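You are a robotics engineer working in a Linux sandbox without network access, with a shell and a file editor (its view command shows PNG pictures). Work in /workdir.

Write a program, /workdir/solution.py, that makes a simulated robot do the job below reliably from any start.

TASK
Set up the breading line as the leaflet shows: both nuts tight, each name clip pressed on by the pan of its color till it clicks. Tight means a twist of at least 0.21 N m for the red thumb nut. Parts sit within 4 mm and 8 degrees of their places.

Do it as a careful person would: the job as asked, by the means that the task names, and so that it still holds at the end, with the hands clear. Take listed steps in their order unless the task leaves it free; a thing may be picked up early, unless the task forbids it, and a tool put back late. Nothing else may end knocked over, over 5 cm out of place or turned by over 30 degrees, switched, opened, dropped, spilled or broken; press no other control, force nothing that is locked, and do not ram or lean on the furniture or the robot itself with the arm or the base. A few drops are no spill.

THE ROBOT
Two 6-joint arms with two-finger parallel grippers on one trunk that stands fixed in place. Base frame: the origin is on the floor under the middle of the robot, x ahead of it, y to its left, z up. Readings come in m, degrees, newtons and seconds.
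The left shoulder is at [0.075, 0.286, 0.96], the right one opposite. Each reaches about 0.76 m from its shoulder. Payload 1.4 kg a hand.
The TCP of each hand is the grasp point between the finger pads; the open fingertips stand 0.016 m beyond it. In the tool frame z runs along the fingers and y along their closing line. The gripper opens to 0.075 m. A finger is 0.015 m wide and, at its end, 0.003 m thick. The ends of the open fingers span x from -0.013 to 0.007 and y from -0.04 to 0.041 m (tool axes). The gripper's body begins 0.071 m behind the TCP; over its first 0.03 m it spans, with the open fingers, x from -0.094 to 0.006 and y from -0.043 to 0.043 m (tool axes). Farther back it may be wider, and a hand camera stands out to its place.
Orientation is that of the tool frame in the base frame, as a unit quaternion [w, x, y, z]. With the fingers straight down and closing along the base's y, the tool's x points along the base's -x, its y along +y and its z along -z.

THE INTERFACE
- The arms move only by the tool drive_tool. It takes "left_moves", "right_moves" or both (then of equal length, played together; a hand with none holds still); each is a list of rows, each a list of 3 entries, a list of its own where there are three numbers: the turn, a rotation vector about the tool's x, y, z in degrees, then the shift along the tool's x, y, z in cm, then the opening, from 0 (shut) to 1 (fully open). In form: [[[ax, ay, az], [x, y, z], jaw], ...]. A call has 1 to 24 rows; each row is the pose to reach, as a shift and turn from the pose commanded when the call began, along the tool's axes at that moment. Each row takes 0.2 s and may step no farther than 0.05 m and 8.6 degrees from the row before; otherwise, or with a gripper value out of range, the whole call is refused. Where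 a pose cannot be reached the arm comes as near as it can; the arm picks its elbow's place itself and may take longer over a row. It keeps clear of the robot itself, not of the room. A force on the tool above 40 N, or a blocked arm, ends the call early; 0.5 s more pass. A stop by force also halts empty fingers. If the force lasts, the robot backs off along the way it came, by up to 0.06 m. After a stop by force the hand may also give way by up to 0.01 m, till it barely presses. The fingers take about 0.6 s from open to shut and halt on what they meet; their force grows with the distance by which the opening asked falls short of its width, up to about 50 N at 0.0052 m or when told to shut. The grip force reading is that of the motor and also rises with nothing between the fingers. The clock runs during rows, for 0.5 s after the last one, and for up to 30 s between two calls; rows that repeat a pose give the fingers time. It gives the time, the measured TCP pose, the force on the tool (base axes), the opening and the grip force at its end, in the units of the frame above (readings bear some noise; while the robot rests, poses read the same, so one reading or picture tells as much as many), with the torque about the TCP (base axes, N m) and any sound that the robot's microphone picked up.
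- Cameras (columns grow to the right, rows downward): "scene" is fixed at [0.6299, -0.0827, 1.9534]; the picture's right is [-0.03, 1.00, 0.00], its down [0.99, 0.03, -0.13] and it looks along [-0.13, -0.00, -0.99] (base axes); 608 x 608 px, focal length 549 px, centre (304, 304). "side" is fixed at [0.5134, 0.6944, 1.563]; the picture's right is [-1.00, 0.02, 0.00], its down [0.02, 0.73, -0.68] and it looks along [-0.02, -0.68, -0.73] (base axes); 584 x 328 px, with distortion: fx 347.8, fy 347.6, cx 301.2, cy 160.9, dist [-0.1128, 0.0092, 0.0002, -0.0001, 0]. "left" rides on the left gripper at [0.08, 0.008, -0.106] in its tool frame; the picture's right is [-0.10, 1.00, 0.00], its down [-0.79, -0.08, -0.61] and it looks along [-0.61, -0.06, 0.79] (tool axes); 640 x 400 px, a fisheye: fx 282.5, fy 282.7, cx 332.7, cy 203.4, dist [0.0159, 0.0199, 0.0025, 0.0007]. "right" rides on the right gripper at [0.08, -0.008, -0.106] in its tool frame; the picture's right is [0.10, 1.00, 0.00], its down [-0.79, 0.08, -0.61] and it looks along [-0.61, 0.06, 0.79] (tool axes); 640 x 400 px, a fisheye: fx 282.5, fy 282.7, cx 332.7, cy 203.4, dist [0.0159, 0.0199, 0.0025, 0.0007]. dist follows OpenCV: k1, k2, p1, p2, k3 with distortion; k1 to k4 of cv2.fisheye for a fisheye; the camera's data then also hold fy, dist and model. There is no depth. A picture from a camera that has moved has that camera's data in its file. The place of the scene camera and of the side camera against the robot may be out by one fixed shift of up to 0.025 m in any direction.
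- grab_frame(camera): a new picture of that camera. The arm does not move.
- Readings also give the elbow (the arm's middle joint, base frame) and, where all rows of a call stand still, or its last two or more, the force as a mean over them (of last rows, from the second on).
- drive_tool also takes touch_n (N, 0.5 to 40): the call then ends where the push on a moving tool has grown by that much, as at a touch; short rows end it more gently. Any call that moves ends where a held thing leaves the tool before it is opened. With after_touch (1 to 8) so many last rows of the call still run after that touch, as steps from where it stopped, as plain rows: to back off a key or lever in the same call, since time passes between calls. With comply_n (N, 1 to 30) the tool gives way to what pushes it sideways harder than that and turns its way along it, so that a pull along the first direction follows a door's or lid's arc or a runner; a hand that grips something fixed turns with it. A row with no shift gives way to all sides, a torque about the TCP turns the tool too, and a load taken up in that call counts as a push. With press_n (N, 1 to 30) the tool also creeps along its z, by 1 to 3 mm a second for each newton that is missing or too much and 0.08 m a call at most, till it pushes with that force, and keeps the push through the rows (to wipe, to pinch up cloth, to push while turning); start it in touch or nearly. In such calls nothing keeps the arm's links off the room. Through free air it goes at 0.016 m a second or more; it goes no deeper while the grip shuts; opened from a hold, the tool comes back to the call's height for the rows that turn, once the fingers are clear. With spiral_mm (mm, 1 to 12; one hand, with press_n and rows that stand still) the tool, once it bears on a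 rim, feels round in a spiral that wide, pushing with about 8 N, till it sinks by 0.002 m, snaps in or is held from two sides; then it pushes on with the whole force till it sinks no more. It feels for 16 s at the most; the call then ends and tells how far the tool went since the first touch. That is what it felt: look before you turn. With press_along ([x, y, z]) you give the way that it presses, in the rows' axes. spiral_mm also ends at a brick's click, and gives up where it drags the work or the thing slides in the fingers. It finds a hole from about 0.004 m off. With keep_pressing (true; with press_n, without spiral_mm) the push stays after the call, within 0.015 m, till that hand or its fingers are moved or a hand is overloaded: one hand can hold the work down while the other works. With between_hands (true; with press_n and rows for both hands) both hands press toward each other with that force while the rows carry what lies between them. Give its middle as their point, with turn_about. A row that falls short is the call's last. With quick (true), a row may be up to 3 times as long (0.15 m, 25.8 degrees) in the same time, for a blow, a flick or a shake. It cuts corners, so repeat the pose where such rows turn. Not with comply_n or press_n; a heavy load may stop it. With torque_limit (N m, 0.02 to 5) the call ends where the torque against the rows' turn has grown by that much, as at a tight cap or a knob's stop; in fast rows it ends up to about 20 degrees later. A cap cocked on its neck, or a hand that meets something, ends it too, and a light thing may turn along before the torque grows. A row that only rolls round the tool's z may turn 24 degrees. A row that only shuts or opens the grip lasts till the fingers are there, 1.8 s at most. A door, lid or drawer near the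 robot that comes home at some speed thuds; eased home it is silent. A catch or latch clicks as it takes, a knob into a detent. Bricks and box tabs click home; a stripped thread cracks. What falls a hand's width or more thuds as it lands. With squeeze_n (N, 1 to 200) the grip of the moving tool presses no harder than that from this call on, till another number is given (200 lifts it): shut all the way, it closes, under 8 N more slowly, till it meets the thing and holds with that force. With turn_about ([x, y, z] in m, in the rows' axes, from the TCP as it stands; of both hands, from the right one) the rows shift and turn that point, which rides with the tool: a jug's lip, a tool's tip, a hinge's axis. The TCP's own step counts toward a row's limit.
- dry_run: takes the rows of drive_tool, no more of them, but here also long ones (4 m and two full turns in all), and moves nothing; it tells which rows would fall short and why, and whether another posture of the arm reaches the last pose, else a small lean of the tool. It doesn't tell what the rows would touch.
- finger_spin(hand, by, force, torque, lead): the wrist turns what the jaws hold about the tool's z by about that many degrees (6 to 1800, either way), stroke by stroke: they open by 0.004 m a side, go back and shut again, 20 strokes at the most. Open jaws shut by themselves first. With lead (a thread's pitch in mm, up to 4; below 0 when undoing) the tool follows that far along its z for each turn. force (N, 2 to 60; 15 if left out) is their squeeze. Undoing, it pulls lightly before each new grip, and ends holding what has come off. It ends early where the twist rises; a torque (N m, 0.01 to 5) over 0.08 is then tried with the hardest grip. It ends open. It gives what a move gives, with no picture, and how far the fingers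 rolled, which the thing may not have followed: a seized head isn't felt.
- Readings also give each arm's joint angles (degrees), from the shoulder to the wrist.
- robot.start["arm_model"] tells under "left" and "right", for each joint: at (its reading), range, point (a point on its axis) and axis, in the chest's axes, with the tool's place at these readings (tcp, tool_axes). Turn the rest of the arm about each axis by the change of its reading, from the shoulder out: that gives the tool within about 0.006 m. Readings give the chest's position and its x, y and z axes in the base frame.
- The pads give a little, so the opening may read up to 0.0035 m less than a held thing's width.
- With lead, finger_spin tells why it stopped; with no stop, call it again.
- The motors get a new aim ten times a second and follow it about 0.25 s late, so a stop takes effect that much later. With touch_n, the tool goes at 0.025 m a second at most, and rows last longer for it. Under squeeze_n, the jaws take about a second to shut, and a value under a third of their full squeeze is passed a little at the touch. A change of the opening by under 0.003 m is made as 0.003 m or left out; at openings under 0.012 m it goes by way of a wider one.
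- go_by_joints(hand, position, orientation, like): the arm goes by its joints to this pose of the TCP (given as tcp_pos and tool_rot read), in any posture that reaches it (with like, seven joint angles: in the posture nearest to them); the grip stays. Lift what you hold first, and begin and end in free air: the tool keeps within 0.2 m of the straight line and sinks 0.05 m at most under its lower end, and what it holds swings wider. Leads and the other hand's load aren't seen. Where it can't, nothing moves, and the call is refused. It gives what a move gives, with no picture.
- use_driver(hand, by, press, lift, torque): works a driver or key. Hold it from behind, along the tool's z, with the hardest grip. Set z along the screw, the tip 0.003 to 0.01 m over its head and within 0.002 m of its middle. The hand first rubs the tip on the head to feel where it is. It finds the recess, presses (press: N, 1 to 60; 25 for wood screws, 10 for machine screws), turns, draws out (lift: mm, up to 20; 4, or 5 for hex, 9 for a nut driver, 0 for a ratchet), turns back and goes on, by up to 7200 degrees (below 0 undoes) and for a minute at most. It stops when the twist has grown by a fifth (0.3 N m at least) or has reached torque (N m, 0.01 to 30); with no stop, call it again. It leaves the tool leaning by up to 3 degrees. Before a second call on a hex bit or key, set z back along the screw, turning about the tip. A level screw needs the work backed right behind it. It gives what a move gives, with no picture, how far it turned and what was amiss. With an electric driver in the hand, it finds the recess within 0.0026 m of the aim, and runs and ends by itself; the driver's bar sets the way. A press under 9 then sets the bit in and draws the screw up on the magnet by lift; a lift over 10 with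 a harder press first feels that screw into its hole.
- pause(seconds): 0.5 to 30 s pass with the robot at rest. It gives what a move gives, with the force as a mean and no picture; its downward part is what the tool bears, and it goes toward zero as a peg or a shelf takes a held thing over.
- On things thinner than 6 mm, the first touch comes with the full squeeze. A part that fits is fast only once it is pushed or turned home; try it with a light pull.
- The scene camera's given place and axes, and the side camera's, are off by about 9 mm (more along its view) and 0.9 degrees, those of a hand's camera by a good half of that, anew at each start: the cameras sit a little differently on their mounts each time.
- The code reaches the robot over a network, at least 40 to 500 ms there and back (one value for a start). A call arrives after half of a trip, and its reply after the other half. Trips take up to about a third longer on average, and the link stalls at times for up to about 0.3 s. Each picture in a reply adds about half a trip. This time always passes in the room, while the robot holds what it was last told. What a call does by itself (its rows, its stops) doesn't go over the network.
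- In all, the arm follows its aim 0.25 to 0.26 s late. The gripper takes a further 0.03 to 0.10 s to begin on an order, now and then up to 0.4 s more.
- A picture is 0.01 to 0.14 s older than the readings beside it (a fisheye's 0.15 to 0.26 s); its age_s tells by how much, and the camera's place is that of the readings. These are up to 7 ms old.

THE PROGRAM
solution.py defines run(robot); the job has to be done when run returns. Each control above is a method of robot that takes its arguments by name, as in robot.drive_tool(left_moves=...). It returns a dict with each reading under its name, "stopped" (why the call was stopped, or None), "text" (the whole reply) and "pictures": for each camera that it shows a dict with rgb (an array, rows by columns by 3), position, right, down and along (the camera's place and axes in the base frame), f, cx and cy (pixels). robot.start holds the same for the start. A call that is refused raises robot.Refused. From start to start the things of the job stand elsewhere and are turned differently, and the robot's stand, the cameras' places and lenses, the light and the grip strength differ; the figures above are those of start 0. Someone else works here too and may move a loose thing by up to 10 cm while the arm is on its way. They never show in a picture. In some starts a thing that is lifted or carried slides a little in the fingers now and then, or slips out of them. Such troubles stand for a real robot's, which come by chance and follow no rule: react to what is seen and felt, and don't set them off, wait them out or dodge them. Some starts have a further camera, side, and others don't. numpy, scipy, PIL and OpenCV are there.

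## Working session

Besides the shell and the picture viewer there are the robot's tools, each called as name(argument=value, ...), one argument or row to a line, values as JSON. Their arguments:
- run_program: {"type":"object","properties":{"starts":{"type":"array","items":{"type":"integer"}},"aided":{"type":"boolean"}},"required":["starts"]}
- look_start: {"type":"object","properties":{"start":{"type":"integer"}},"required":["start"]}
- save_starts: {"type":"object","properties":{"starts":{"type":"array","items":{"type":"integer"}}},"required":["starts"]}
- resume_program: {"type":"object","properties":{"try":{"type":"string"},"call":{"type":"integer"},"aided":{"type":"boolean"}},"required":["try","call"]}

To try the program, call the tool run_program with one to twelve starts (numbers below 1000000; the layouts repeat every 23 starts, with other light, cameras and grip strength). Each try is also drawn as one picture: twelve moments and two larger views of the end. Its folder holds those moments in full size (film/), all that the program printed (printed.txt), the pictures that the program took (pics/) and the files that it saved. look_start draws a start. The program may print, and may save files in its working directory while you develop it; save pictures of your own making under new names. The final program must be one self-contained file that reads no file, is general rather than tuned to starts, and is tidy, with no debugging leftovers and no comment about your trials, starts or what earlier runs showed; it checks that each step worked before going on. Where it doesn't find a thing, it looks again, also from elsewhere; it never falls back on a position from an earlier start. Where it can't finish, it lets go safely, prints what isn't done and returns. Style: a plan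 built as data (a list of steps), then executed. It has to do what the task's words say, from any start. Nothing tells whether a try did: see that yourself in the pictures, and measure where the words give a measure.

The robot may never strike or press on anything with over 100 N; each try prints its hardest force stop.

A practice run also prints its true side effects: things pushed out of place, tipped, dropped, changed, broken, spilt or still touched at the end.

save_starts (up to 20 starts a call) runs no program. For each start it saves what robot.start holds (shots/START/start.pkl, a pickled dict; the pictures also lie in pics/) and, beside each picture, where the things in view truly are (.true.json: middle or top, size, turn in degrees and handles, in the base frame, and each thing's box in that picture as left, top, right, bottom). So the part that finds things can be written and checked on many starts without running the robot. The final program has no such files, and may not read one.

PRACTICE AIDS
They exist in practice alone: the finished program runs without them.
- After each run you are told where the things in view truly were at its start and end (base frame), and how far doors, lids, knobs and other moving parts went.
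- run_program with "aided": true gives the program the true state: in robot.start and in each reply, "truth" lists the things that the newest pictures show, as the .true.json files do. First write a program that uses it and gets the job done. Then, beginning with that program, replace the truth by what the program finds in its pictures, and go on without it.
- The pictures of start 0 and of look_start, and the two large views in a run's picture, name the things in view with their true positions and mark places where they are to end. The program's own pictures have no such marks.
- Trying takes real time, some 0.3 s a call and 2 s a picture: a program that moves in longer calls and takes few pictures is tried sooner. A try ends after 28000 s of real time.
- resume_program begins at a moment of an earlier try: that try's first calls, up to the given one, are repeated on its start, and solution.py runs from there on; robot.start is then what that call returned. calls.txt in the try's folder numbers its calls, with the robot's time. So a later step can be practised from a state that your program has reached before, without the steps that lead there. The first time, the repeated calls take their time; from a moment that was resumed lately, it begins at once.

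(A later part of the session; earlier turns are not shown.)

```bash
cd /workdir && cat src/d_view.py src/e_gripper.py src/c_kin.py; cat dev/full.py dev/short.py dev/wrap.py dev/mk.py
```

```text
# ---------------------------------------------------------------- pictures and fitting shapes to them

EDGE_CONTRAST = 3.0


class View:
    """One picture with its camera's lens and stated pose."""

    def __init__(self, picture):
        self.rgb = np.ascontiguousarray(picture["rgb"])
        u, _, vt = np.linalg.svd(np.array([picture["right"], picture["down"], picture["along"]]).T)
        self.stated = pose(picture["position"], u @ vt)
        self.focal = np.array([picture["f"], picture.get("fy", picture["f"])])
        self.centre = np.array([picture["cx"], picture["cy"]])
        self.dist = picture.get("dist")
        self.fisheye = picture.get("model") == "fisheye"
        self.smooth = cv2.GaussianBlur(self.rgb.astype(np.float32), (0, 0), 0.6)
        self.usable = np.zeros(self.rgb.shape[:2], np.uint8)
        self.usable[3:-3, 3:-3] = 1
        if self.fisheye:
            lit = (cv2.blur(self.smooth.max(-1), (5, 5)) > 14).astype(np.uint8)
            self.usable &= cv2.erode(lit, np.ones((7, 7), np.uint8))

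    def project(self, points):
        """The pixels of points given in the camera's axes."""
        plane, depth = points[..., :2], points[..., 2:]
        if self.fisheye:
            radius = length(plane)[..., None] + 1e-12
            angle = np.arctan2(radius, depth)
            plane = plane / radius * angle * np.polyval([*self.dist[3::-1], 1], np.minimum(angle, 1.6) ** 2)
        else:
            plane = plane / np.maximum(depth, 1e-3)
            if self.dist is not None:
                square = np.minimum((plane ** 2).sum(-1, keepdims=True), 2.0)
                plane = plane * (1 + square * (self.dist[0] + square * self.dist[1]))
        return self.centre + self.focal * plane

    def shows(self, pixels):
        height, width = self.usable.shape
        column, row = np.clip(pixels + 0.5, 0, (width - 1, height - 1)).astype(int).T
        return self.usable[row, column].T > 0

    def sample(self, pixels):
        pixels = pixels.astype(np.float32)
        return cv2.remap(self.smooth, pixels[..., 0], pixels[..., 1], cv2.INTER_CUBIC,
                         borderMode=cv2.BORDER_REPLICATE)

    def from_above(self, camera, grid):
        """The picture's colours at a grid of points, and where it shows them."""
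        points = apply(inverse(camera), grid)
        pixels = self.project(points)
        return self.sample(pixels), self.shows(pixels) & (points[..., 2] > 0)

    def edge_profiles(self, pixels, normals, reach):
        """Offsets along each normal, and the strength (0 to 1) of an edge across it at each offset."""
        offsets = np.arange(-reach - 1, reach + 1.1, 0.5)
        line = pixels[:, None] + offsets[None, :, None] * normals[:, None]
        along = (normals[:, ::-1] * (1, -1))[:, None]
        colour = sum(self.sample(line + k * along) for k in (-2, -1, 0, 1, 2)) / 5
        slope = length(colour[:, 4:] - colour[:, :-4]) + length(colour[:, 3:-1] - colour[:, 1:-3])
        contrast = slope / np.sqrt(colour[:, 2:-2].mean(-1).clip(0) + 20)
        return offsets[2:-2], contrast ** 2 / (contrast ** 2 + EDGE_CONTRAST ** 2)


class Body:
    """A shape at a pose, with the doubt about that pose. It may ride on another body or on the camera.
    Rounded edges make a thing look a little smaller or larger than it is; its stretch takes that up."""

    def __init__(self, name, shape, at, spread, carrier=None):
        self.name, self.shape, self.pose, self.carrier = name, shape, at, carrier
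        self.stretch, self.cov = np.zeros(3), np.zeros((9, 9))
        self.doubt(spread)
        self.seen = self.matched = 0.0

    def doubt(self, deviations):
        """Sets the doubt about the pose, from standard deviations or a covariance."""
        self.cov[:6], self.cov[:, :6] = 0, 0
        self.cov[:6, :6] = np.diag(deviations ** 2) if deviations.ndim == 1 else deviations

    def move_to(self, at):
        """Sets the pose; the doubt about it turns along."""
        turned = at[:3, :3] @ self.pose[:3, :3].T
        turned = block_diag(turned, turned, np.eye(3))
        self.pose, self.cov = at, turned @ self.cov @ turned.T

    @property
    def agreement(self):
        return self.matched / max(self.seen, 1e-6)


def spread(shift, height, tilt, yaw):
    """Standard deviations of a pose, from mm and degrees."""
    return np.array([shift * MM, shift * MM, height * MM, tilt * DEG, tilt * DEG, yaw * DEG])


class Fit:
    """Moves a camera and bodies, within their covariances, till the bodies' edges lie on the picture's.
    Screens are further bodies that only hide what lies behind them."""

    def __init__(self, view, camera, camera_cov, bodies, screens=()):
        self.view, self.bodies, self.screens = view, bodies, screens
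        self.starts = [camera] + [body.pose for body in bodies]
        names = ["camera"] + [body.name for body in bodies]
        self.carriers = np.array([names.index(body.carrier) if body.carrier in names else -1 for body in bodies])
        self.prior = block_diag(camera_cov, np.zeros((3, 3)), *[body.cov for body in bodies])
        self.prior += 1e-14 * np.eye(len(self.prior))
        self.stiffness = np.linalg.inv(self.prior)
        self.state = np.zeros(len(self.prior))
        self.cov = self.prior
        self.camera = camera

    def poses(self, state):
        poses = [nudge(start, step[:6]) for start, step in zip(self.starts, state.reshape(-1, 9))]
        return poses[0], [at if k < 0 else poses[k] @ inverse(self.starts[k]) @ at
                          for k, at in zip(self.carriers, poses[1:])]

    def choose_samples(self):
        """Keeps the edge samples that nothing hides."""
        camera, poses = self.poses(self.state)
        eye, into_camera = camera[:3, 3], inverse(camera)
        edges = [body.shape.edges(apply(inverse(at), eye)) for body, at in zip(self.bodies, poses)]
        owner = np.concatenate([np.full(len(points), k) for k, (points, _) in enumerate(edges)])
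        world = np.vstack([apply(at, points) for at, (points, _) in zip(poses, edges)])
        keep = np.flatnonzero(self.view.shows(self.view.project(apply(into_camera, world))))
        for body, at in [*zip(self.bodies, poses), *((body, body.pose) for body in self.screens)]:
            keep = keep[~body.shape.hides(apply(inverse(at), eye), apply(inverse(at), world[keep]))]
        self.owner = owner[keep]
        self.points = np.vstack([points for points, _ in edges])[keep]
        self.steps = np.vstack([steps for _, steps in edges])[keep]

    def linearise(self, state):
        """The samples' pixels, normals and weights, and how the state moves them along the normals."""
        camera, poses = self.poses(state)
        at = np.array(poses)[self.owner]
        stretches = state.reshape(-1, 9)[1:, 6:] + [body.stretch for body in self.bodies]
        arm = np.einsum("nij,nj->ni", at[:, :3, :3], self.points * (1 + stretches[self.owner]))
        sight = arm + at[:, :3, 3] - camera[:3, 3]
        pixels = self.view.project(sight @ camera[:3, :3])
        slopes = np.stack([self.view.project((sight + 1e-5 * axis) @ camera[:3, :3]) - pixels
                           for axis in np.eye(3)], -1) / 1e-5
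        along = np.einsum("nij,njk,nk->ni", slopes, at[:, :3, :3], self.steps)
        normals = unit(along[:, ::-1] * (1, -1))
        push = np.einsum("ni,nij->nj", normals, slopes)
        swell = np.einsum("ni,nij->nj", push, at[:, :3, :3]) * self.points
        jacobian = np.zeros((len(pixels), len(poses) + 1, 9))
        jacobian[np.arange(len(pixels)), self.owner + 1] = np.c_[push, np.cross(arm, push), swell]
        jacobian[:, 0, :6] = -np.c_[push, np.cross(sight, push)]
        for k in set(self.carriers) - {-1}:
            riding = self.carriers[self.owner] == k
            lever = sight[riding] + camera[:3, 3] - [camera, *poses][k][:3, 3]
            jacobian[riding, k, :6] += np.c_[push[riding], np.cross(lever, push[riding])]
        return pixels, normals, np.minimum(length(along) / 5, 1.0), jacobian.reshape(len(pixels), -1)

    def search(self, draws=3000, best=5):
        """The most promising of many states drawn from the prior."""
        pixels, normals, weight, jacobian = self.linearise(self.state)
        random = np.random.default_rng(0)
        pick = random.random(len(weight)) < weight * 500 / weight.sum()
        pixels, normals, jacobian = pixels[pick], normals[pick], jacobian[pick]
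        white = random.standard_normal((draws, len(self.state))) * random.uniform(0.3, 1.3, (draws, 1))
        states = white @ np.linalg.cholesky(self.prior).T
        shifts = states @ jacobian.T
        reach = int(np.clip(np.percentile(np.abs(shifts), 99), 6, 70))
        _, strength = self.view.edge_profiles(pixels, normals, reach)
        width = 1 + 2 * max(2, reach // 4)
        strength = cv2.blur(cv2.dilate(strength, np.ones((1, width), np.uint8)), (width, 1))
        index = np.clip((shifts + reach) * 2 + 0.5, 0, 4 * reach).astype(int)
        return states[np.argsort(-strength[np.arange(len(pixels)), index].sum(1))[:best]]

    def settle(self, state, widths):
        """Pulls the samples onto nearby edges, from ever nearer by. Gives the state and its score."""
        for width in widths:
            pixels, normals, weight, jacobian = self.linearise(state)
            offsets, strength = self.view.edge_profiles(pixels, normals, int(2 * width + 2))
            before, middle, after = strength[:, :-2], strength[:, 1:-1], strength[:, 2:]
            peaks = middle * ((middle > before) & (middle >= after))
            places = offsets[1:-1] + 0.25 * ((after - before) / (2 * middle - before - after + 1e-6)).clip(-1, 1)
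            for _ in range(3):
                pull = peaks * np.exp(-0.5 * (places / width) ** 2)
                total = pull.sum(1)
                miss = (pull * places).sum(1) / (total + 1e-9)
                trust = weight * total / (total + 0.3) / max(width, 0.8) ** 2
                normal = (jacobian.T * trust) @ jacobian + self.stiffness
                step = np.linalg.solve(normal, jacobian.T @ (trust * miss) - self.stiffness @ state)
                state = state + step
                places = places - (jacobian @ step)[:, None]
        self.cov, self.weight = np.linalg.inv(normal), weight
        self.match = (peaks * np.exp(-0.5 * places ** 2)).max(1)
        return state, weight @ self.match - 0.25 * state @ self.stiffness @ state

    def solve(self, search=False):
        """Does the fit and writes the results to self.camera and the bodies."""
        self.choose_samples()
        if len(self.owner) >= 10:
            tries = [self.settle(self.state, (4, 2.5, 1.5))]
            if search:
                tries += [self.settle(state, (6, 4, 2.5, 1.5)) for state in self.search()]
            self.state = max(tries, key=lambda outcome: outcome[1])[0]
            self.choose_samples()
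        for body in self.bodies:
            body.seen = body.matched = 0.0
        self.score = 0.0
        if len(self.owner) >= 10:
            self.state, self.score = self.settle(self.state, (2, 1.4, 1.0, 0.8))
            self.camera, poses = self.poses(self.state)
            for k, (body, at) in enumerate(zip(self.bodies, poses)):
                own, block = self.owner == k, slice(9 * k + 9, 9 * k + 18)
                body.pose, body.cov = at, self.cov[block, block].copy()
                body.stretch = body.stretch + self.state[block][6:]
                body.seen, body.matched = self.weight[own].sum(), self.weight[own] @ self.match[own]
        return self


# ---------------------------------------------------------------- the gripper's own shape (tool axes)

FULL_OPENING = 0.075
FINGERTIP = 0.016
FINGER_FRONT = 6.8
# Cuts through a finger in mm: z, x of its back edge, y of its inner and its outer face from the pad.
FINGER_CUTS = np.array([[16, -5.6, -0.3, 2.8], [-10, -30, 1.1, 7.2], [-30, -46.2, 2.1, 15.6],
                        [-50, -85, 3.1, 24], [-66, -94, 3.1, 25]])
PALM = [(-94, 7), (-44, 44), (-101, -60)]
WRIST_BOX = [(-76, -12), (-32, 32), (-200, -101)]
CAMERA = [(68, 92), (-20, 20), (-118, -94)], [(0, 80), (-12, 12), (-125, -100)]


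def finger_point(x, y, z, side, opening):
    return x, side * (y + opening / 2 / MM), z


def finger_edges(opening):
    """The edges of both fingers that the hand's own camera sees."""
    outer = [(6.4, y, z) for z, _, _, y in FINGER_CUTS[:4]]
    inner = [(7, 3.1, -50), (6, -0.3, 16)] + [(x, y, z) for z, x, y, _ in FINGER_CUTS[:3]]
    end = [(6.7, 0.4, 16), (6.7, 2.2, 16)]
    return Shape(lines=[[finger_point(*point, side, opening) for point in line]
                        for side in (-1, 1) for line in (outer, inner, end)], spacing=1.5)


def gripper_pieces(opening):
    """The corners of convex pieces that make up the fingers and the palm."""
    pieces = [[finger_point(x, y, z, side, opening)
               for z, back, *faces in pair for x in (FINGER_FRONT, back) for y in faces]
              for side in (-1, 1) for pair in zip(FINGER_CUTS, FINGER_CUTS[1:])]
    return np.array(pieces + [list(itertools.product(*box)) for box in (PALM, WRIST_BOX)]) * MM


def fill(corners, count):
    """A grid of points through a piece with eight corners."""
    share = np.linspace([1, 0], [0, 1], count)
    return np.einsum("ai,bj,ck,ijkx->abcx", share, share, share, corners.reshape(2, 2, 2, 3)).reshape(-1, 3)


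def mask_gripper(view, mount, opening):
    """Marks what the hand's own gripper covers in its camera's picture."""
    covered = np.zeros_like(view.usable)
    for corners in gripper_pieces(opening):
        pixels = view.project(apply(inverse(mount), fill(corners, 4)))
        cv2.fillConvexPoly(covered, cv2.convexHull(pixels.round().astype(np.int32)), 1)
    view.usable &= 1 - cv2.dilate(covered, np.ones((7, 7), np.uint8))


# ---------------------------------------------------------------- kinematics of one arm

SIDE = {"left": 1.0, "right": -1.0}
FOOT = np.array([0.06, 0.3, 0.96])
UPPER_ARM, FOREARM, WRIST = 0.264, np.array([-0.06, 0, 0.245]), 0.074
HAND = np.array([0.044, 0, 0.1663])
JOINT_RANGE = np.array([[-148, 173], [-88, 118], [2, 175], [-88, 88], [2, 178], [-118, 118]], float)
FINGERS_DOWN = np.diag([-1.0, 1.0, -1.0])


def joint_frames(hand, joints):
    """The tool's pose at these joint angles, with a point on each joint's axis and that axis."""
    side = SIDE[hand]
    links = [(FOOT * (1, side, 1), -side * EZ), (0.02 * EX, EY), (UPPER_ARM * EZ, EY),
             (FOREARM, EY), (WRIST * EZ, -side * EX), (0 * EZ, -side * EZ)]
    point, rotation, points, axes = np.zeros(3), np.eye(3), [], []
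    for (offset, axis), angle in zip(links, np.asarray(joints) - (0, 0, 0, 0, 90, 0)):
        point = point + rotation @ offset
        points.append(point)
        axes.append(rotation @ axis)
        rotation = rotation @ turn(axis * angle * DEG)
    return pose(point + rotation @ HAND, rotation), np.array(points), np.array(axes)


def forward(hand, joints):
    return joint_frames(hand, joints)[0]


def tool_jacobian(hand, joints):
    """The tool's shift and turn for one degree of each joint."""
    tool, points, axes = joint_frames(hand, joints)
    return np.hstack([np.cross(axes, tool[:3, 3] - points), axes]).T * DEG


def backward(hand, tool):
    """The joint angles for tool poses (one or many), and how much of the arm's length is to spare."""
    side, rotation = SIDE[hand], tool[..., :3, :3]
    x, y, z = np.moveaxis(tool[..., :3, 3] - rotation @ HAND - FOOT * (1, side, 1), -1, 0)
    swing = np.arctan2(y, x)
    cos, sin = np.cos(swing)[..., None], np.sin(swing)[..., None]
    ahead = cos * rotation[..., 0, :] + sin * rotation[..., 1, :]
    across = cos * rotation[..., 1, :] - sin * rotation[..., 0, :]
    pitch = np.arctan2(ahead[..., 2], rotation[..., 2, 2]) % (2 * np.pi)
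    out, up = np.hypot(x, y) - 0.02 - WRIST * np.sin(pitch), z - WRIST * np.cos(pitch)
    span, forearm = np.hypot(out, up), length(FOREARM)
    bend = np.arccos(np.clip((span ** 2 - UPPER_ARM ** 2 - forearm ** 2) / (2 * UPPER_ARM * forearm), -1, 1))
    shoulder = np.arctan2(out, up) - np.arctan2(forearm * np.sin(bend), UPPER_ARM + forearm * np.cos(bend))
    elbow = bend + np.arctan2(-FOREARM[0], FOREARM[2])
    joints = [-side * swing, shoulder, elbow, pitch - shoulder - elbow,
              np.pi / 2 + side * np.arcsin(np.clip(across[..., 2], -1, 1)),
              -side * np.arctan2(across[..., 0], across[..., 1])]
    return np.stack(joints, -1) / DEG, UPPER_ARM + forearm - span


def body(world):
    first=0 if 'RESUME' not in globals() else 3 if world.seated() else 2
    for step in PLAN[first:globals().get('LAST',99)]:
        if not carry_out(world,*step): print('NOT DONE',step[0]); break
    say(clock(world),'end')
def run(robot): guarded(robot,body)
def screw_down(world,nut):
    say(clock(world),'skip screw',_rel(world,nut)); nut.tight=True
_sits=sits
def sits(world,part,seat):
    t,part.tight=part.tight,False; r=_sits(world,part,seat); part.tight=t; return r


import pickle as _pk, time as _t, base64 as _b, zlib as _z, traceback as _tb, os as _os, sys as _sys
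class Rec:
    def __init__(s,robot): s.r=robot; s.start=robot.start; s.Refused=robot.Refused; s.log=[]; s.n=globals().get('CALL0',0); s.truth=None
    def __getattr__(s,n):
        f=getattr(s.r,n)
        def g(**k):
            d=f(**k); s.n+=1
            if d.get('truth'): s.truth=d['truth']
            if n!='grab_frame':
                if d.get('stopped'): say('!! STOP',s.n,d['stopped'][:90])
                snd=[l for l in d['text'].split('\n') if 'sound' in l.lower() or 'heard' in l.lower()]
                if snd: say('!! SND',s.n,snd)
            s.log.append((n,k,d if n=='grab_frame' else {a:b for a,b in d.items() if a!='pictures'})); return d
        return g
    def note(s,*a): s.log.append(('note',a,None))
    def save(s):
        for n,k,d in s.log:
            if n=='grab_frame':
                for p in d['pictures'].values(): p['rgb']=cv2.imencode('.jpg',p['rgb'],[1,96,cv2.IMWRITE_JPEG_SAMPLING_FACTOR,cv2.IMWRITE_JPEG_SAMPLING_FACTOR_444])[1]
        _pk.dump((s.start,s.log),open('log.pkl','wb'))
np.set_printoptions(suppress=True,precision=1,linewidth=200)
def g6(v): return np.r_[v[:3]/MM,v[3:]/DEG]
def ori(yaw=0,pitch=0): return rot_z(yaw)@rot_y(-pitch)@FINGERS_DOWN
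def _draw(fit,sc=2):
    im=cv2.resize((255*(fit.view.rgb/255.)**.8).astype('u1'),None,fx=sc,fy=sc,interpolation=cv2.INTER_CUBIC)
    if len(fit.owner)>=10:
        for p,m in zip(fit.linearise(fit.state)[0],fit.match):
            cv2.circle(im,tuple(int(v) for v in ((p+.5)*sc-.5)*8),5,(0,255,0) if m>0.3 else (255,0,255),-1,cv2.LINE_AA,3)
    return im[::-1,::-1,::-1].copy() if fit.view.fisheye else im[...,::-1]
def _state(world):
    return dict(parts={n:{k:(v.hand if k=='holder' and v else SEATS.index(v) if k=='seat' and v else v) for k,v in vars(p).items() if k not in('shape','kind')} for n,p in world.parts.items()},
        arms={a.hand:{k:(v.name if k=='load' and v else v) for k,v in vars(a).items() if k not in('robot','reply')} for a in world.arms},
        world={k:v for k,v in vars(world).items() if k not in('robot','parts','frame','arms')})
def _restore(world,st):
    arms={a.hand:a for a in world.arms}; vars(world).update(st['world'])
    if 'table' in st: world.table=np.array([[.3,-.5],[.8,.5]])
    for n,d in st['parts'].items():
        p=world.parts[n]; vars(p).update(d); p.holder=arms.get(p.holder); p.seat=None if p.seat is None else SEATS[p.seat]
        if p.cov.shape==(6,6): p.cov=block_diag(p.cov,np.zeros((3,3)))
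    for h,d in st['arms'].items():
        a=arms[h]; vars(a).update(d); a.load=world.parts.get(a.load)
STATES={}; LOOKS=[]; VERBOSE=False; FOCUS=[None]
def mark(world,name):
    STATES[name]=(world.robot.n,_pk.dumps(_state(world))); print('MARK',name,world.robot.n,flush=True)
_look=World.look
def _look2(self,arm,*a,**k):
    before=_pk.dumps(_state(self)); fit=_look(self,arm,*a,**k); n=self.robot.n
    LOOKS.append((n,arm.hand,before,_pk.dumps(_state(self))))
    _os.makedirs('fit',exist_ok=True); cv2.imwrite(f'fit/{n:04d}.jpg',_draw(fit),[1,75])
    if True:
        f=arm.load or FOCUS[0]
        say('             look',n,g6(gap(fit.camera,fit.starts[0])),'frame %.2f/%d'%(self.frame.agreement,self.frame.seen),f and '%s %.2f/%d'%(f.name,f.agreement,f.seen))
    return fit
World.look=_look2
def guarded(robot,body):
    robot=Rec(robot)
    if 'RESUME' in globals():
        pic=dict(rgb=np.zeros((8,8,3),'u1'),right=EX,down=EY,along=EZ,position=EX,f=1,cx=0,cy=0); robot.start=dict(robot.start,pictures=dict(left=pic,right=pic))
        for h in SIDE:
            for k,v in(('_tool_rot',[1,0,0,0]),('_tcp_pos',[.3,0,1]),('_opening',0)): robot.start.setdefault(h+k,v)
    world=WORLD[0]=World(robot)
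    if 'RESUME' in globals(): _restore(world,_pk.loads(_z.decompress(_b.b64decode(RESUME))))
    try: body(world)
    except Exception: print(_tb.format_exc()[-1200:])
    robot.save(); _pk.dump((STATES,LOOKS),open('states.pkl','wb'))
_follow=Arm.follow
def _follow2(self,path,*a,**k):
    q,b,w=self.joints,self.bias,self.band
    try: _follow(self,path,*a,**k)
    finally: self.robot.note('follow',self.hand,self.robot.n,q,np.array(path)[-1],self.joints,b,w,k.get('free',True))
Arm.follow=_follow2
LOGF=open('trace.txt','w') if 'open' in dir(__builtins__) or True else None
def say(*a): print(*a,file=LOGF,flush=True)
_TN={'frame':'breading frame','white pan':'white breading pan','yellow pan':'yellow breading pan','orange pan':'orange breading pan','guard':'splash guard','bridge':'drip bridge','nut':'red thumb nut','egg clip':'egg name clip','crumbs clip':'crumbs name clip','starch clip':'starch name clip','cup':'fork cup'}
def true_rel(world,part):
    T=world.robot.truth; T=T['things'] if isinstance(T,dict) else T
    if not T: return ''
    n=part.name.rstrip(' 12'); c=[o for o in T if o['name']==_TN.get(n,n)]; f=[o for o in T if o['name']=='breading frame']
    if not c or not f: return 'unseen'
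    o=min(c,key=lambda o:length(np.array(o['centre'][:2])-part.pose[:2,3])); f=f[0]
    F=flat_pose(*f['centre'][:2],f['yaw'])@pose((-0.0275,-0.0015,0))
    if part is world.frame: return 'TRUE %.3f %.3f %.0f'%(*F[:2,3],f['yaw'])
    p=apply(inverse(F),o['centre'])/MM; return 'TRUE(%.0f %.0f z%.0f yaw%.0f tilt%.0f)'%(p[0],p[1],(o['foot_top_z'][0]-TABLE)/MM,wrap(o['yaw']-f['yaw']),o['tilt'])
def clock(world):
    return '%4d %4.0fs'%(world.robot.n,next((d['time_s'] for n,k,d in world.robot.log[::-1] if d and 'time_s' in d),0))
WORLD=[None]
def _trace(name,before=None,after=None):
    f=globals()[name]
    def g(*a,**k):
        w=WORLD[0]
        if before: say(clock(w),name,before(*a))
        r=f(*a,**k)
        if after: say(clock(w),' ',name,'->',after(r,*a))
        return r
    globals()[name]=g
def _rel(w,p): 
    at=inverse(w.frame.pose)@p.pose; return '%s (%.1f %.1f z%.1f yaw%.1f tilt%.1f) %.2f/%d %s'%(p.name,*at[:3,3]/MM,yaw_of(at),tilt_of(at),p.agreement,p.seen,true_rel(w,p))
def _gn(kind,g): return 'p%d h%d'%(PITCHES[g%14],g//28)
def _mv(w,p,way,seat=None):
    FOCUS[0]=p; mark(w,'m%d'%w.robot.n,True)
    return '%s %s %s t%d cost %.1f %s'%(p.name,way.arm.hand,_gn(p.kind,way.grasp),TWISTS[way.twist],way.cost,'seat' if way.spot is None else 'spot %.2f %.2f %.2f'%tuple(way.spot[:3,3]))
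def _tw(w,t):
    FOCUS[0]=w.frame; mark(w,'m%d'%w.robot.n,True)
    return '%s %s from %.3f %.3f %.0f to %.3f %.3f %.0f'%(t.arm.hand,_gn(FRAME,t.grasp),*w.frame.pose[:2,3],yaw_of(w.frame.pose),*t.frames[-1][:2,3],yaw_of(t.frames[-1]))
def mark(world,name,quiet=False):
    STATES[name]=(world.robot.n,_pk.dumps(_state(world)))
if 'move' in globals():
    _trace('move',_mv); _trace('tow_frame',_tw,lambda r,w,t:'%.3f %.3f %.1f %.2f %s'%(*w.frame.pose[:2,3],yaw_of(w.frame.pose),w.frame.agreement,true_rel(w,w.frame)))
    _trace('pick',None,lambda r,w,p,way:'open %.1f off %s %.2f/%d'%(way.arm.opening/MM,g6(gap(inverse(p.in_hand),p.kind.grasps[way.grasp])),p.agreement,p.seen))
    _trace('close_in',None,lambda r,w,a,*k:_rel(w,a.load)); _trace('held_fast',None,lambda r,w,a,s:'%s %s'%(r,_rel(w,a.load))); _trace('check_guard',None,lambda r,w:_rel(w,w.parts['guard'])); _trace('inspect',None,lambda r,w:' '.join('%.2f/%d'%(p.agreement,p.seen) for p in w.seated())); _trace('let_go',lambda w,a,*k:_rel(w,a.load),lambda r,w,*k:_rel(w,FOCUS[0]))
    _trace('screw_down',lambda w,n:(FOCUS.__setitem__(0,n),mark(w,'m%d'%w.robot.n),n.name)[2],lambda r,w,n:_rel(w,n)); _trace('recover',lambda w:'',lambda r,w:' '.join('%.2f'%p.mark for p in w.loose()))
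    _trace('feel_in',None,lambda r,w,a,s,g:'%s legs %d %s'%(r,LEGS.pop() if LEGS else 0,_rel(w,a.load))); _trace('press_home',None,lambda r,a:'%s %s'%(r,a.reply[a.hand+'_ft_force']))
    LEGS=[]; _sl=Arm.slide
    def _sl2(self,m,o,p):
        n=LEGS.pop() if LEGS else 0; LEGS.append(n+1); w=WORLD[0]; say('             look',w.robot.n,'slide',_rel(w,self.load)); _sl(self,m,o,p)
    Arm.slide=_sl2
    _print=print
    def print(*a,**k):
        if 'file' not in k: say('!!',*a); _print(WORLD[0].robot.n,*[str(v)[-1200:] if 'Traceback' in str(v) else str(v).split("': ")[-1][:60] for v in a])
        else: _print(*a,**k)

_bear=Arm.bear
def _bear2(self,path,force=(0,0,0),pace=GENTLE,**k):
    _bear(self,path,force,pace,**k)
    if pace is STEADY: say(clock(WORLD[0]),'stroke',self.hand,'T',self.reply[self.hand+'_torque'],'F',self.reply[self.hand+'_ft_force'],'o%.1f'%(self.opening/MM),'miss',self.joints-path[-1],true_rel(WORLD[0],FOCUS[0]))
Arm.bear=_bear2
# usage: mk.py script [try mark]
import sys,glob,pickle,base64,zlib
src=''.join(open(f).read() for f in sorted(glob.glob('/workdir/src/*.py')))
extra=''
if len(sys.argv)>2:
    d=glob.glob(f'/workdir/runs/{sys.argv[2]}*')[0]; S,L=pickle.load(open(d+'/states.pkl','rb')); n,st=S[sys.argv[3]] if not sys.argv[3].isdigit() else [(l[0],l[3]) for l in L if l[0]==int(sys.argv[3])][0]
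    extra=f"CALL0={n}\nRESUME={base64.b64encode(zlib.compress(st))!r}\n"; print('resume',d.split('/')[-1],'call',n)
open('/workdir/solution.py','w').write(src+'\n'+extra+open('/workdir/dev/wrap.py').read()+open(sys.argv[1]).read())
compile(open('/workdir/solution.py').read(),'s','exec')
```

```bash
cd /workdir && export OMP_NUM_THREADS=1 OPENBLAS_NUM_THREADS=1; cat dev/fl.py dev/raw.py dev/tr.sh; ls runs | tail -8; python dev/fl.py 037_43 1040 1065; python dev/fl.py 037_23 18 30
```

```text
# fl.py run from to : follow notes
import pickle,sys,glob,numpy as np
np.set_printoptions(suppress=True,precision=0,linewidth=200)
r,s=sys.argv[1].split('_'); st,log=pickle.load(open(glob.glob(f'/workdir/runs/{r}_start{s}')[0]+'/log.pkl','rb')); last=None
for n,k,d in log:
    if d and 'text' in d and n!='grab_frame': last=d
    if n=='note' and k[0]=='follow' and int(sys.argv[2])<=k[2]<=int(sys.argv[3]):
        extra=[l[:110] for l in last['text'].split('\n') if not l.startswith(('left_','right_','time','chest','stops')) and 'allow a turn' not in l]
        print(k[2],k[1][0],k[4],'miss',(k[5]-k[4]).round(1).tolist(),np.array(last[k[1]+'_tcp_pos']).round(2).tolist(),*extra)
# raw.py ncols scale crop run:n ...   raw hand pictures, upright, crop in upright px
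import sys,glob,cv2,numpy as np,pickle
nc,sc,crop=int(sys.argv[1]),float(sys.argv[2]),sys.argv[3]; ims=[]; C={}
for a in sys.argv[4:]:
    if ':' in a: run,a=a.split(':'); r,s=run.split('_')
    d=glob.glob(f'/workdir/runs/{r}_start{s}')[0]
    if d not in C:
        log=[l for l in pickle.load(open(d+'/log.pkl','rb'))[1] if l[0]!='note']; C[d]=log,len(open(d+'/calls.txt').read().strip().split('\n'))-len(log)
    log,n0=C[d]; n=int(a)
    while log[n-n0-1][0]!='grab_frame': n+=1
    cam,p=list(log[n-n0-1][2]['pictures'].items())[0]; im=cv2.imdecode(p['rgb'],1)[...,::-1]
    if cam in('left','right'): im=im[::-1,::-1]
    if crop!='-': x0,y0,x1,y1=map(int,crop.split(',')); im=im[y0:y1,x0:x1]
    im=cv2.resize((255*(im/255.)**.8).astype('u1'),None,fx=sc,fy=sc,interpolation=cv2.INTER_CUBIC); cv2.putText(im,f'{s}:{n}',(4,16),0,.55,(0,255,255),2); ims.append(im)
while len(ims)%nc: ims.append(ims[0]*0)
cv2.imwrite('/workdir/v/a.png',np.vstack([np.hstack(ims[i:i+nc]) for i in range(0,len(ims),nc)]))
#!/bin/bash
# tr.sh run_start from to [looks]
f=$(ls -d /workdir/runs/${1%_*}_start${1#*_})/trace.txt
awk -v a=${2:-0} -v b=${3:-99999} -v l=$4 '{ if ($1=="look") n=$2; else if ($1!="!!") n=$1; if (n+0>=a && n+0<=b && (l!="" || $1!="look")) print }' $f | sed -E 's/ +/ /g; s/\[ /[/g; s/ \]/]/g' | cut -c1-150
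035_start14
035_start17
035_start22
035_start7
036_start0
037_start23
037_start33
037_start43
1040 l [ 22.  45.  74.  13. 113.  28.] miss [0.0, -0.0, -0.0, -0.3, 0.0, -0.3] [0.63, 0.12, 0.89]
1041 l [ 22.  45.  74.  13. 113.  28.] miss [0.0, -0.0, 0.0, -0.4, -0.0, -0.1] [0.63, 0.12, 0.89]
1042 l [ 22.  45.  74.  13. 113.  27.] miss [-0.0, 0.0, -0.0, 0.1, -0.0, -0.1] [0.63, 0.12, 0.89]
1044 l [ 22.  50.  79.   3. 113.  26.] miss [0.1, -2.0, -1.3, -3.9, 0.3, 0.4] [0.65, 0.11, 0.87]
1045 l [ 22.  50.  78.   6. 113.  27.] miss [-0.0, -1.5, -0.8, -5.9, 0.0, 0.3] [0.65, 0.11, 0.87]
1046 l [ 22.  49.  80.   3. 113.  26.] miss [0.0, -0.8, -2.1, -4.4, 0.2, 0.6] [0.65, 0.11, 0.87]
1047 l [ 22.  50.  78.   6. 113.  27.] miss [-0.0, -1.1, -1.2, -5.3, 0.0, 0.6] [0.65, 0.11, 0.87]
1048 l [ 22.  49.  82.   0. 113.  26.] miss [0.0, -1.0, -1.0, -5.7, 0.3, 1.2] [0.65, 0.11, 0.87]
1049 l [ 22.  49.  81.   2. 113.  26.] miss [-0.1, -0.9, -1.4, -5.3, 0.0, 0.5] [0.65, 0.11, 0.87]
1050 l [ 22.  49.  80.   4. 113.  26.] miss [0.1, -0.8, -1.8, -4.4, 0.3, 0.2] [0.65, 0.11, 0.87]
1051 l [ 22.  49.  80.   2. 113.  26.] miss [0.0, -0.8, -2.4, -3.3, 0.1, 0.5] [0.65, 0.11, 0.87]
1052 l [ 22.  50.  78.   6. 113.  26.] miss [-0.0, -0.9, -1.6, -4.3, 0.0, 0.3] [0.65, 0.11, 0.87]
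1056 l [ 22.  46.  73.   8. 113.  27.] miss [-0.1, 1.9, -0.6, 3.7, 0.1, 0.0] [0.64, 0.12, 0.88]
1059 l [-75.   0.  85.  80.  90.  -0.] miss [12.9, 7.8, 2.3, 7.0, 2.2, -0.4] [0.17, 0.53, 1.02]
18 r [ 33.  39.  56.  84.  84. -48.] miss [0.0, -0.6, 0.7, 0.4, -0.1, 0.7] [0.41, -0.09, 0.96]
21 r [-75.   0.  85.  80.  90.   0.] miss [-0.1, 0.7, -0.9, 0.0, -0.1, -0.3] [0.13, -0.57, 1.06]
24 l [41. 68. 19. 86. 86. 44.] miss [-3.8, -1.9, 0.0, -1.1, -0.1, -1.0] [0.44, -0.04, 0.91]
27 l [38. 66. 19. 86. 86. 43.] miss [-0.1, -1.2, 2.3, -1.2, -0.0, 0.0] [0.44, -0.04, 0.91]
29 l [-75.   0.  85.  80.  90.  -0.] miss [-0.1, 0.8, 0.1, 0.4, 0.1, -0.1] [0.13, 0.57, 1.06]
```

```bash
cd /workdir && dev/tr.sh 037_33 0 260 l | cut -c1-200 | head -120
```

```text
 look 11 [9.9 21.2 8.1 -0.6 1.8 4.1] frame 0.70/365 None
 look 13 [-1.4 -1.7 -1.6 1.1 0.4 -0.] frame 0.70/475 None
 look 17 [29.3 26.3 7.7 -2.8 3.5 2.8] frame 0.61/292 None
 look 19 [-0.2 -3.6 2.7 -0.9 0.1 -0.1] frame 0.74/522 None
 look 24 [0.8 0.5 -0.2 -0.2 0.2 0.2] frame 0.67/244 None
 24 84s move bridge 1 right p0 h0 t0 cost 4.3 spot 0.42 -0.46 0.74
 look 26 [1.9 2. -2.7 0.4 -0.1 0.4] frame 0.39/38 bridge 1 0.68/110
 look 28 [0.6 1.6 -1.4 0.2 -0.1 0.1] frame 0.43/34 bridge 1 0.63/113
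 look 30 [0.8 1. -1.1 0.2 -0.2 0.] frame 0.59/31 bridge 1 0.64/126
 look 34 [0.3 0.3 -1. 0.1 -0. -0.] frame 0.57/30 bridge 1 0.65/102
 34 119s pick -> open 3.0 off [0.2 -1.5 0.4 1. 0. 0.] 0.65/102
 look 36 [0.9 1.8 -2.5 0.5 -0.2 0.1] frame 0.59/68 bridge 1 0.59/102
 look 38 [0.4 1.4 -2. 0.4 -0.1 0.] frame 0.58/60 bridge 1 0.61/102
 38 127s close_in -> bridge 1 (-385.3 192.7 z12.8 yaw37.1 tilt0.1) 0.61/102 TRUE(-387 191 z11 yaw-143 tilt1)
 39 130s let_go bridge 1 (-385.3 192.7 z12.8 yaw37.1 tilt0.1) 0.61/102 TRUE(-387 192 z0 yaw-142 tilt1)
 look 43 [0.3 0.8 -1.6 0.4 -0.1 0.] frame 0.59/68 bridge 1 0.59/116
 43 135s let_go -> bridge 1 (-385.5 195.1 z0.9 yaw37.3 tilt0.2) 0.59/116 TRUE(-387 192 z0 yaw-142 tilt0)
 43 135s move nut 2 right p0 h9 t0 cost 4.8 spot 0.40 -0.39 0.74
 look 46 [1.5 -1.1 0.3 -0. -0.1 0.1] frame 0.70/367 nut 2 0.01/53
!! Trouble in 'bring the frame within reach': the nut 2 is not where it was expected
 46 145s recover 
 52 158s recover -> 0.84 0.80 0.83 0.86 0.82 0.77 0.87 0.79 0.89 0.86 0.84 0.80 0.94 0.72
 52 158s move nut 2 right p0 h5 t0 cost 4.7 spot 0.40 -0.39 0.74
 look 55 [-0.1 -0.8 -0.2 0.1 -0.2 -0.1] frame 0.64/246 nut 2 0.70/52
 look 57 [0.3 -1.1 0.4 0.1 -0.1 -0.] frame 0.69/245 nut 2 0.65/57
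 look 59 [0.4 -1.3 -0. 0.1 -0.1 -0.] frame 0.66/242 nut 2 0.64/60
 look 62 [-0.1 -0.9 -0.3 0.1 -0.1 0.] frame 0.68/252 nut 2 0.68/35
 62 197s pick -> open 26.1 off [0. -0. 0. 0.1 0.1 0.] 0.68/35
 look 65 [-0.8 -0.7 0.7 0.7 0. 0.1] frame 0.59/51 nut 2 0.66/35
 look 67 [-0. -0.5 0.2 0.5 -0. -0.1] frame 0.59/36 nut 2 0.67/35
 67 209s close_in -> nut 2 (-319.8 222.2 z14.7 yaw127.7 tilt0.5) 0.67/35 TRUE(-317 218 z11 yaw-115 tilt1)
 68 212s let_go nut 2 (-319.8 222.2 z14.7 yaw127.7 tilt0.5) 0.67/35 TRUE(-317 218 z0 yaw-115 tilt1)
 look 72 [-0.1 0.4 0.3 0.4 0. 0.1] frame 0.58/45 nut 2 0.63/55
 72 218s let_go -> nut 2 (-320.1 221.9 z3.6 yaw127.3 tilt0.6) 0.63/55 TRUE(-317 218 z0 yaw-117 tilt0)
 72 218s move egg clip left p0 h0 t0 cost 6.1 spot 0.39 0.14 0.74
 look 76 [0.7 4.5 -1.6 0.4 0.1 0.5] frame 0.73/346 egg clip 0.88/77
 look 79 [2. 3.1 -1.2 0.2 0. 0.4] frame 0.74/264 egg clip 0.82/68
 look 81 [1.2 1.8 -0.9 0.2 0.1 0.3] frame 0.74/266 egg clip 0.82/67
 look 85 [0.6 1. -1.3 0.2 -0. 0.2] frame 0.75/330 egg clip 0.83/39
 85 248s pick -> open 19.2 off [-0.7 0.1 0.8 -0.3 0.4 -0.4] 0.83/39
 look 88 [0.7 2. -1.4 0.1 0.1 -0.2] frame 0.63/220 egg clip 0.89/39
 look 90 [0.8 1.3 -0.9 0.1 0. -0.] frame 0.67/200 egg clip 0.87/39
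 90 261s close_in -> egg clip (197.0 307.1 z11.6 yaw157.7 tilt0.0) 0.87/39 TRUE(197 305 z11 yaw157 tilt0)
 91 264s let_go egg clip (197.0 307.1 z11.6 yaw157.7 tilt0.0) 0.87/39 TRUE(196 306 z0 yaw157 tilt0)
 look 95 [0.6 0.6 -0.8 0. -0. -0.1] frame 0.65/207 egg clip 0.88/63
 95 269s let_go -> egg clip (196.6 308.1 z1.0 yaw157.0 tilt0.2) 0.88/63 TRUE(196 306 z0 yaw157 tilt0)
 95 269s move crumbs clip right p0 h0 t0 cost 6.0 spot 0.40 -0.58 0.74
 look 100 [2.5 1.7 3.3 -0.7 -0.3 0.1] frame 0.69/326 crumbs clip 0.82/70
 look 103 [1.4 -0.6 2.7 -0.6 -0.1 -0.] frame 0.67/273 crumbs clip 0.77/61
 look 105 [1. -1.2 2.1 -0.5 -0. -0.1] frame 0.62/237 crumbs clip 0.75/65
 look 109 [0.1 -0.2 1.7 -0.5 0. -0.] frame 0.67/264 crumbs clip 0.80/37
 109 307s pick -> open 19.2 off [1.2 0. 0.1 -0.2 0.1 0.] 0.80/37
 look 112 [0.1 0.1 -3.5 0.4 0.1 -0.2] frame 0.57/81 crumbs clip 0.79/37
 look 114 [0.4 0.8 -2.5 0.4 0. -0.1] frame 0.58/71 crumbs clip 0.77/37
 look 116 [0. 0.6 -1.7 0.4 -0. -0.1] frame 0.58/68 crumbs clip 0.77/37
 116 322s close_in -> crumbs clip (-515.3 191.3 z10.4 yaw-52.1 tilt0.5) 0.77/37 TRUE(-513 191 z10 yaw127 tilt1)
 117 325s let_go crumbs clip (-515.3 191.3 z10.4 yaw-52.1 tilt0.5) 0.77/37 TRUE(-512 193 z1 yaw127 tilt1)
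 look 121 [0.9 1.3 -1.3 0.3 0. 0.] frame 0.60/76 crumbs clip 0.81/59
 121 330s let_go -> crumbs clip (-515.3 193.8 z0.5 yaw-52.3 tilt0.5) 0.81/59 TRUE(-512 193 z0 yaw128 tilt0)
 121 330s move starch clip right p20 h0 t0 cost 6.6 spot 0.57 -0.46 0.74
 look 124 [-2.9 1.4 0.3 -0.8 -0.3 0.] frame 0.60/287 starch clip 0.84/54
 look 126 [-1.4 -0.5 0.1 -0.7 -0.3 -0.1] frame 0.57/245 starch clip 0.82/57
 look 128 [-1.1 -0.6 0.1 -0.6 -0.3 0.] frame 0.57/181 starch clip 0.84/59
 look 131 [-0.3 -0.3 0. -0.6 -0.3 -0.1] frame 0.58/236 starch clip 0.72/36
 131 352s pick -> open 19.2 off [0.2 -0.1 0.8 0.2 -0.3 -0.3] 0.72/36
 look 134 [-1. -0.3 1.2 0.6 -0.2 -0.] frame 0.48/69 starch clip 0.67/36
 look 136 [-0.1 1.2 1.1 0.5 -0.2 0.1] frame 0.55/57 starch clip 0.77/36
 look 138 [-0.3 1.1 0.8 0.6 -0.2 0.2] frame 0.50/35 starch clip 0.81/36
 138 368s close_in -> starch clip (-367.4 48.2 z6.7 yaw-111.9 tilt0.6) 0.81/36 TRUE(-369 49 z6 yaw67 tilt1)
 139 370s let_go starch clip (-367.4 48.2 z6.7 yaw-111.9 tilt0.6) 0.81/36 TRUE(-368 48 z0 yaw67 tilt1)
 look 143 [-0.4 1.7 0.4 0.4 0. 0.1] frame 0.53/64 starch clip 0.79/57
 143 376s let_go -> starch clip (-366.9 48.2 z-0.0 yaw-112.4 tilt0.4) 0.79/57 TRUE(-368 48 z0 yaw67 tilt0)
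 143 376s move guard right p28 h3 t0 cost 6.4 spot 0.64 -0.24 0.80
 look 146 [1.6 -1.9 2.6 -0.6 -0.5 -0.] frame 0.64/531 guard 0.63/165
 look 156 [0.8 -4.4 6.3 -0.5 -0.7 -0.6] frame 0.62/520 guard 0.64/195
!! STOP 162 stopped in row 9 (right hand): the force on the tool passed its limit at 40 N (the reading
!! Trouble in 'bring the frame within reach': the right arm was stopped: stopped in row 9 (right hand): the force on the tool passed its limit at 40 N
 163 433s recover 
 169 448s recover -> 0.84 0.80 0.83 0.83 0.82 0.77 0.87 0.78 0.89 0.88 0.86 0.86 0.80 0.72
 169 448s move guard right p20 h6 t0 cost 7.3 spot 0.64 -0.24 0.80
 look 172 [1.3 -1.1 0.1 -0.3 -0.5 0.1] frame 0.63/568 guard 0.74/134
 look 176 [-0.2 -2. 1.4 -0.1 -0.1 0.1] frame 0.66/646 guard 0.22/159
!! Trouble in 'bring the frame within reach': the guard is not where it was expected
 176 487s recover 
 182 502s recover -> 0.84 0.80 0.83 0.82 0.82 0.78 0.87 0.79 0.89 0.88 0.86 0.86 0.80 0.72
 182 502s move guard right p20 h3 t0 cost 7.9 spot 0.61 -0.24 0.80
 look 185 [2.4 1. 0.6 0.5 -0.6 -0.3] frame 0.66/470 guard 0.76/172
 look 187 [1.9 0.8 1. 0.4 -0.3 -0.2] frame 0.66/461 guard 0.75/173
 look 189 [1.8 0.6 0.9 0.3 -0.2 -0.2] frame 0.70/442 guard 0.69/181
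 look 194 [1.2 1.1 0.4 0.2 -0.3 -0.1] frame 0.68/467 guard 0.79/126
 194 545s pick -> open 3.6 off [-0.2 0.1 -0.8 -0. 0.2 -0.1] 0.79/126
 look 197 [-2.1 0.6 0.4 0.1 0.3 -0.3] frame 0.68/635 guard 0.54/128
 look 199 [-2.1 1.8 0.4 0.1 0.2 -0.1] frame 0.69/651 guard 0.43/128
 199 557s close_in -> guard (-144.9 35.0 z69.8 yaw-89.7 tilt0.4) 0.43/128 TRUE(-143 36 z70 yaw-90 tilt0)
 200 560s let_go guard (-144.9 35.0 z69.8 yaw-89.7 tilt0.4) 0.43/128 TRUE(-144 37 z57 yaw-90 tilt1)
 look 204 [-1.8 1.7 0.4 0.1 0.2 -0.1] frame 0.71/647 guard 0.42/172
 204 566s let_go -> guard (-148.2 35.9 z61.2 yaw-89.6 tilt2.1) 0.42/172 TRUE(-144 37 z58 yaw-90 tilt0)
 204 566s tow_frame right p35 h7 from 0.662 -0.099 82 to 0.477 -0.162 95
 look 206 [-1.6 0.8 0. -0.3 0.2 0.] frame 0.66/731 frame 0.66/731
 look 210 [-0.5 -0.7 0.1 -0.3 0.1 -0.] frame 0.62/731 frame 0.62/731
 look 212 [-0.4 -1.1 -0.1 -0.3 0.1 -0.1] frame 0.59/761 frame 0.59/761
 look 243 [-0.8 -1.2 -1. -0.5 0.2 -0.1] frame 0.68/733 frame 0.68/733
 243 637s tow_frame -> 0.487 -0.159 95.1 0.68 TRUE 0.467 -0.189 94
 243 637s move guard right p10 h3 t0 cost 1.4 seat
 look 245 [0.7 1.6 0. 0.1 -0. -0.1] frame 0.67/706 guard 0.64/202
 look 247 [0.1 1.7 0.1 0.1 0.1 -0.1] frame 0.62/681 guard 0.18/125
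!! Trouble in 'set the splash guard on its studs': the guard is not where it was expected
 247 651s recover 
 252 662s recover -> 0.85 0.80 0.83 0.82 0.78 0.87 0.79 0.90 0.88 0.85 0.86 0.80 0.72
!! Trouble in 'set the splash guard on its studs': the guard cannot be reached
 252 662s recover 
 253 662s recover -> 0.85 0.80 0.83 0.82 0.78 0.87 0.79 0.90 0.88 0.85 0.86 0.80 0.72
!! Trouble in 'set the splash guard on its studs': the guard cannot be reached
 253 662s recover 
 254 662s recover -> 0.85 0.80 0.83 0.82 0.78 0.87 0.79 0.90 0.88 0.85 0.86 0.80 0.72
!! Trouble in 'set the splash guard on its studs': the guard cannot be reached
 254 662s recover 
 255 662s recover -> 0.85 0.80 0.83 0.82 0.78 0.87 0.78 0.90 0.88 0.85 0.86 0.80 0.72
!! Trouble in 'set the splash guard on its studs': the guard cannot be reached
 255 662s recover 
```

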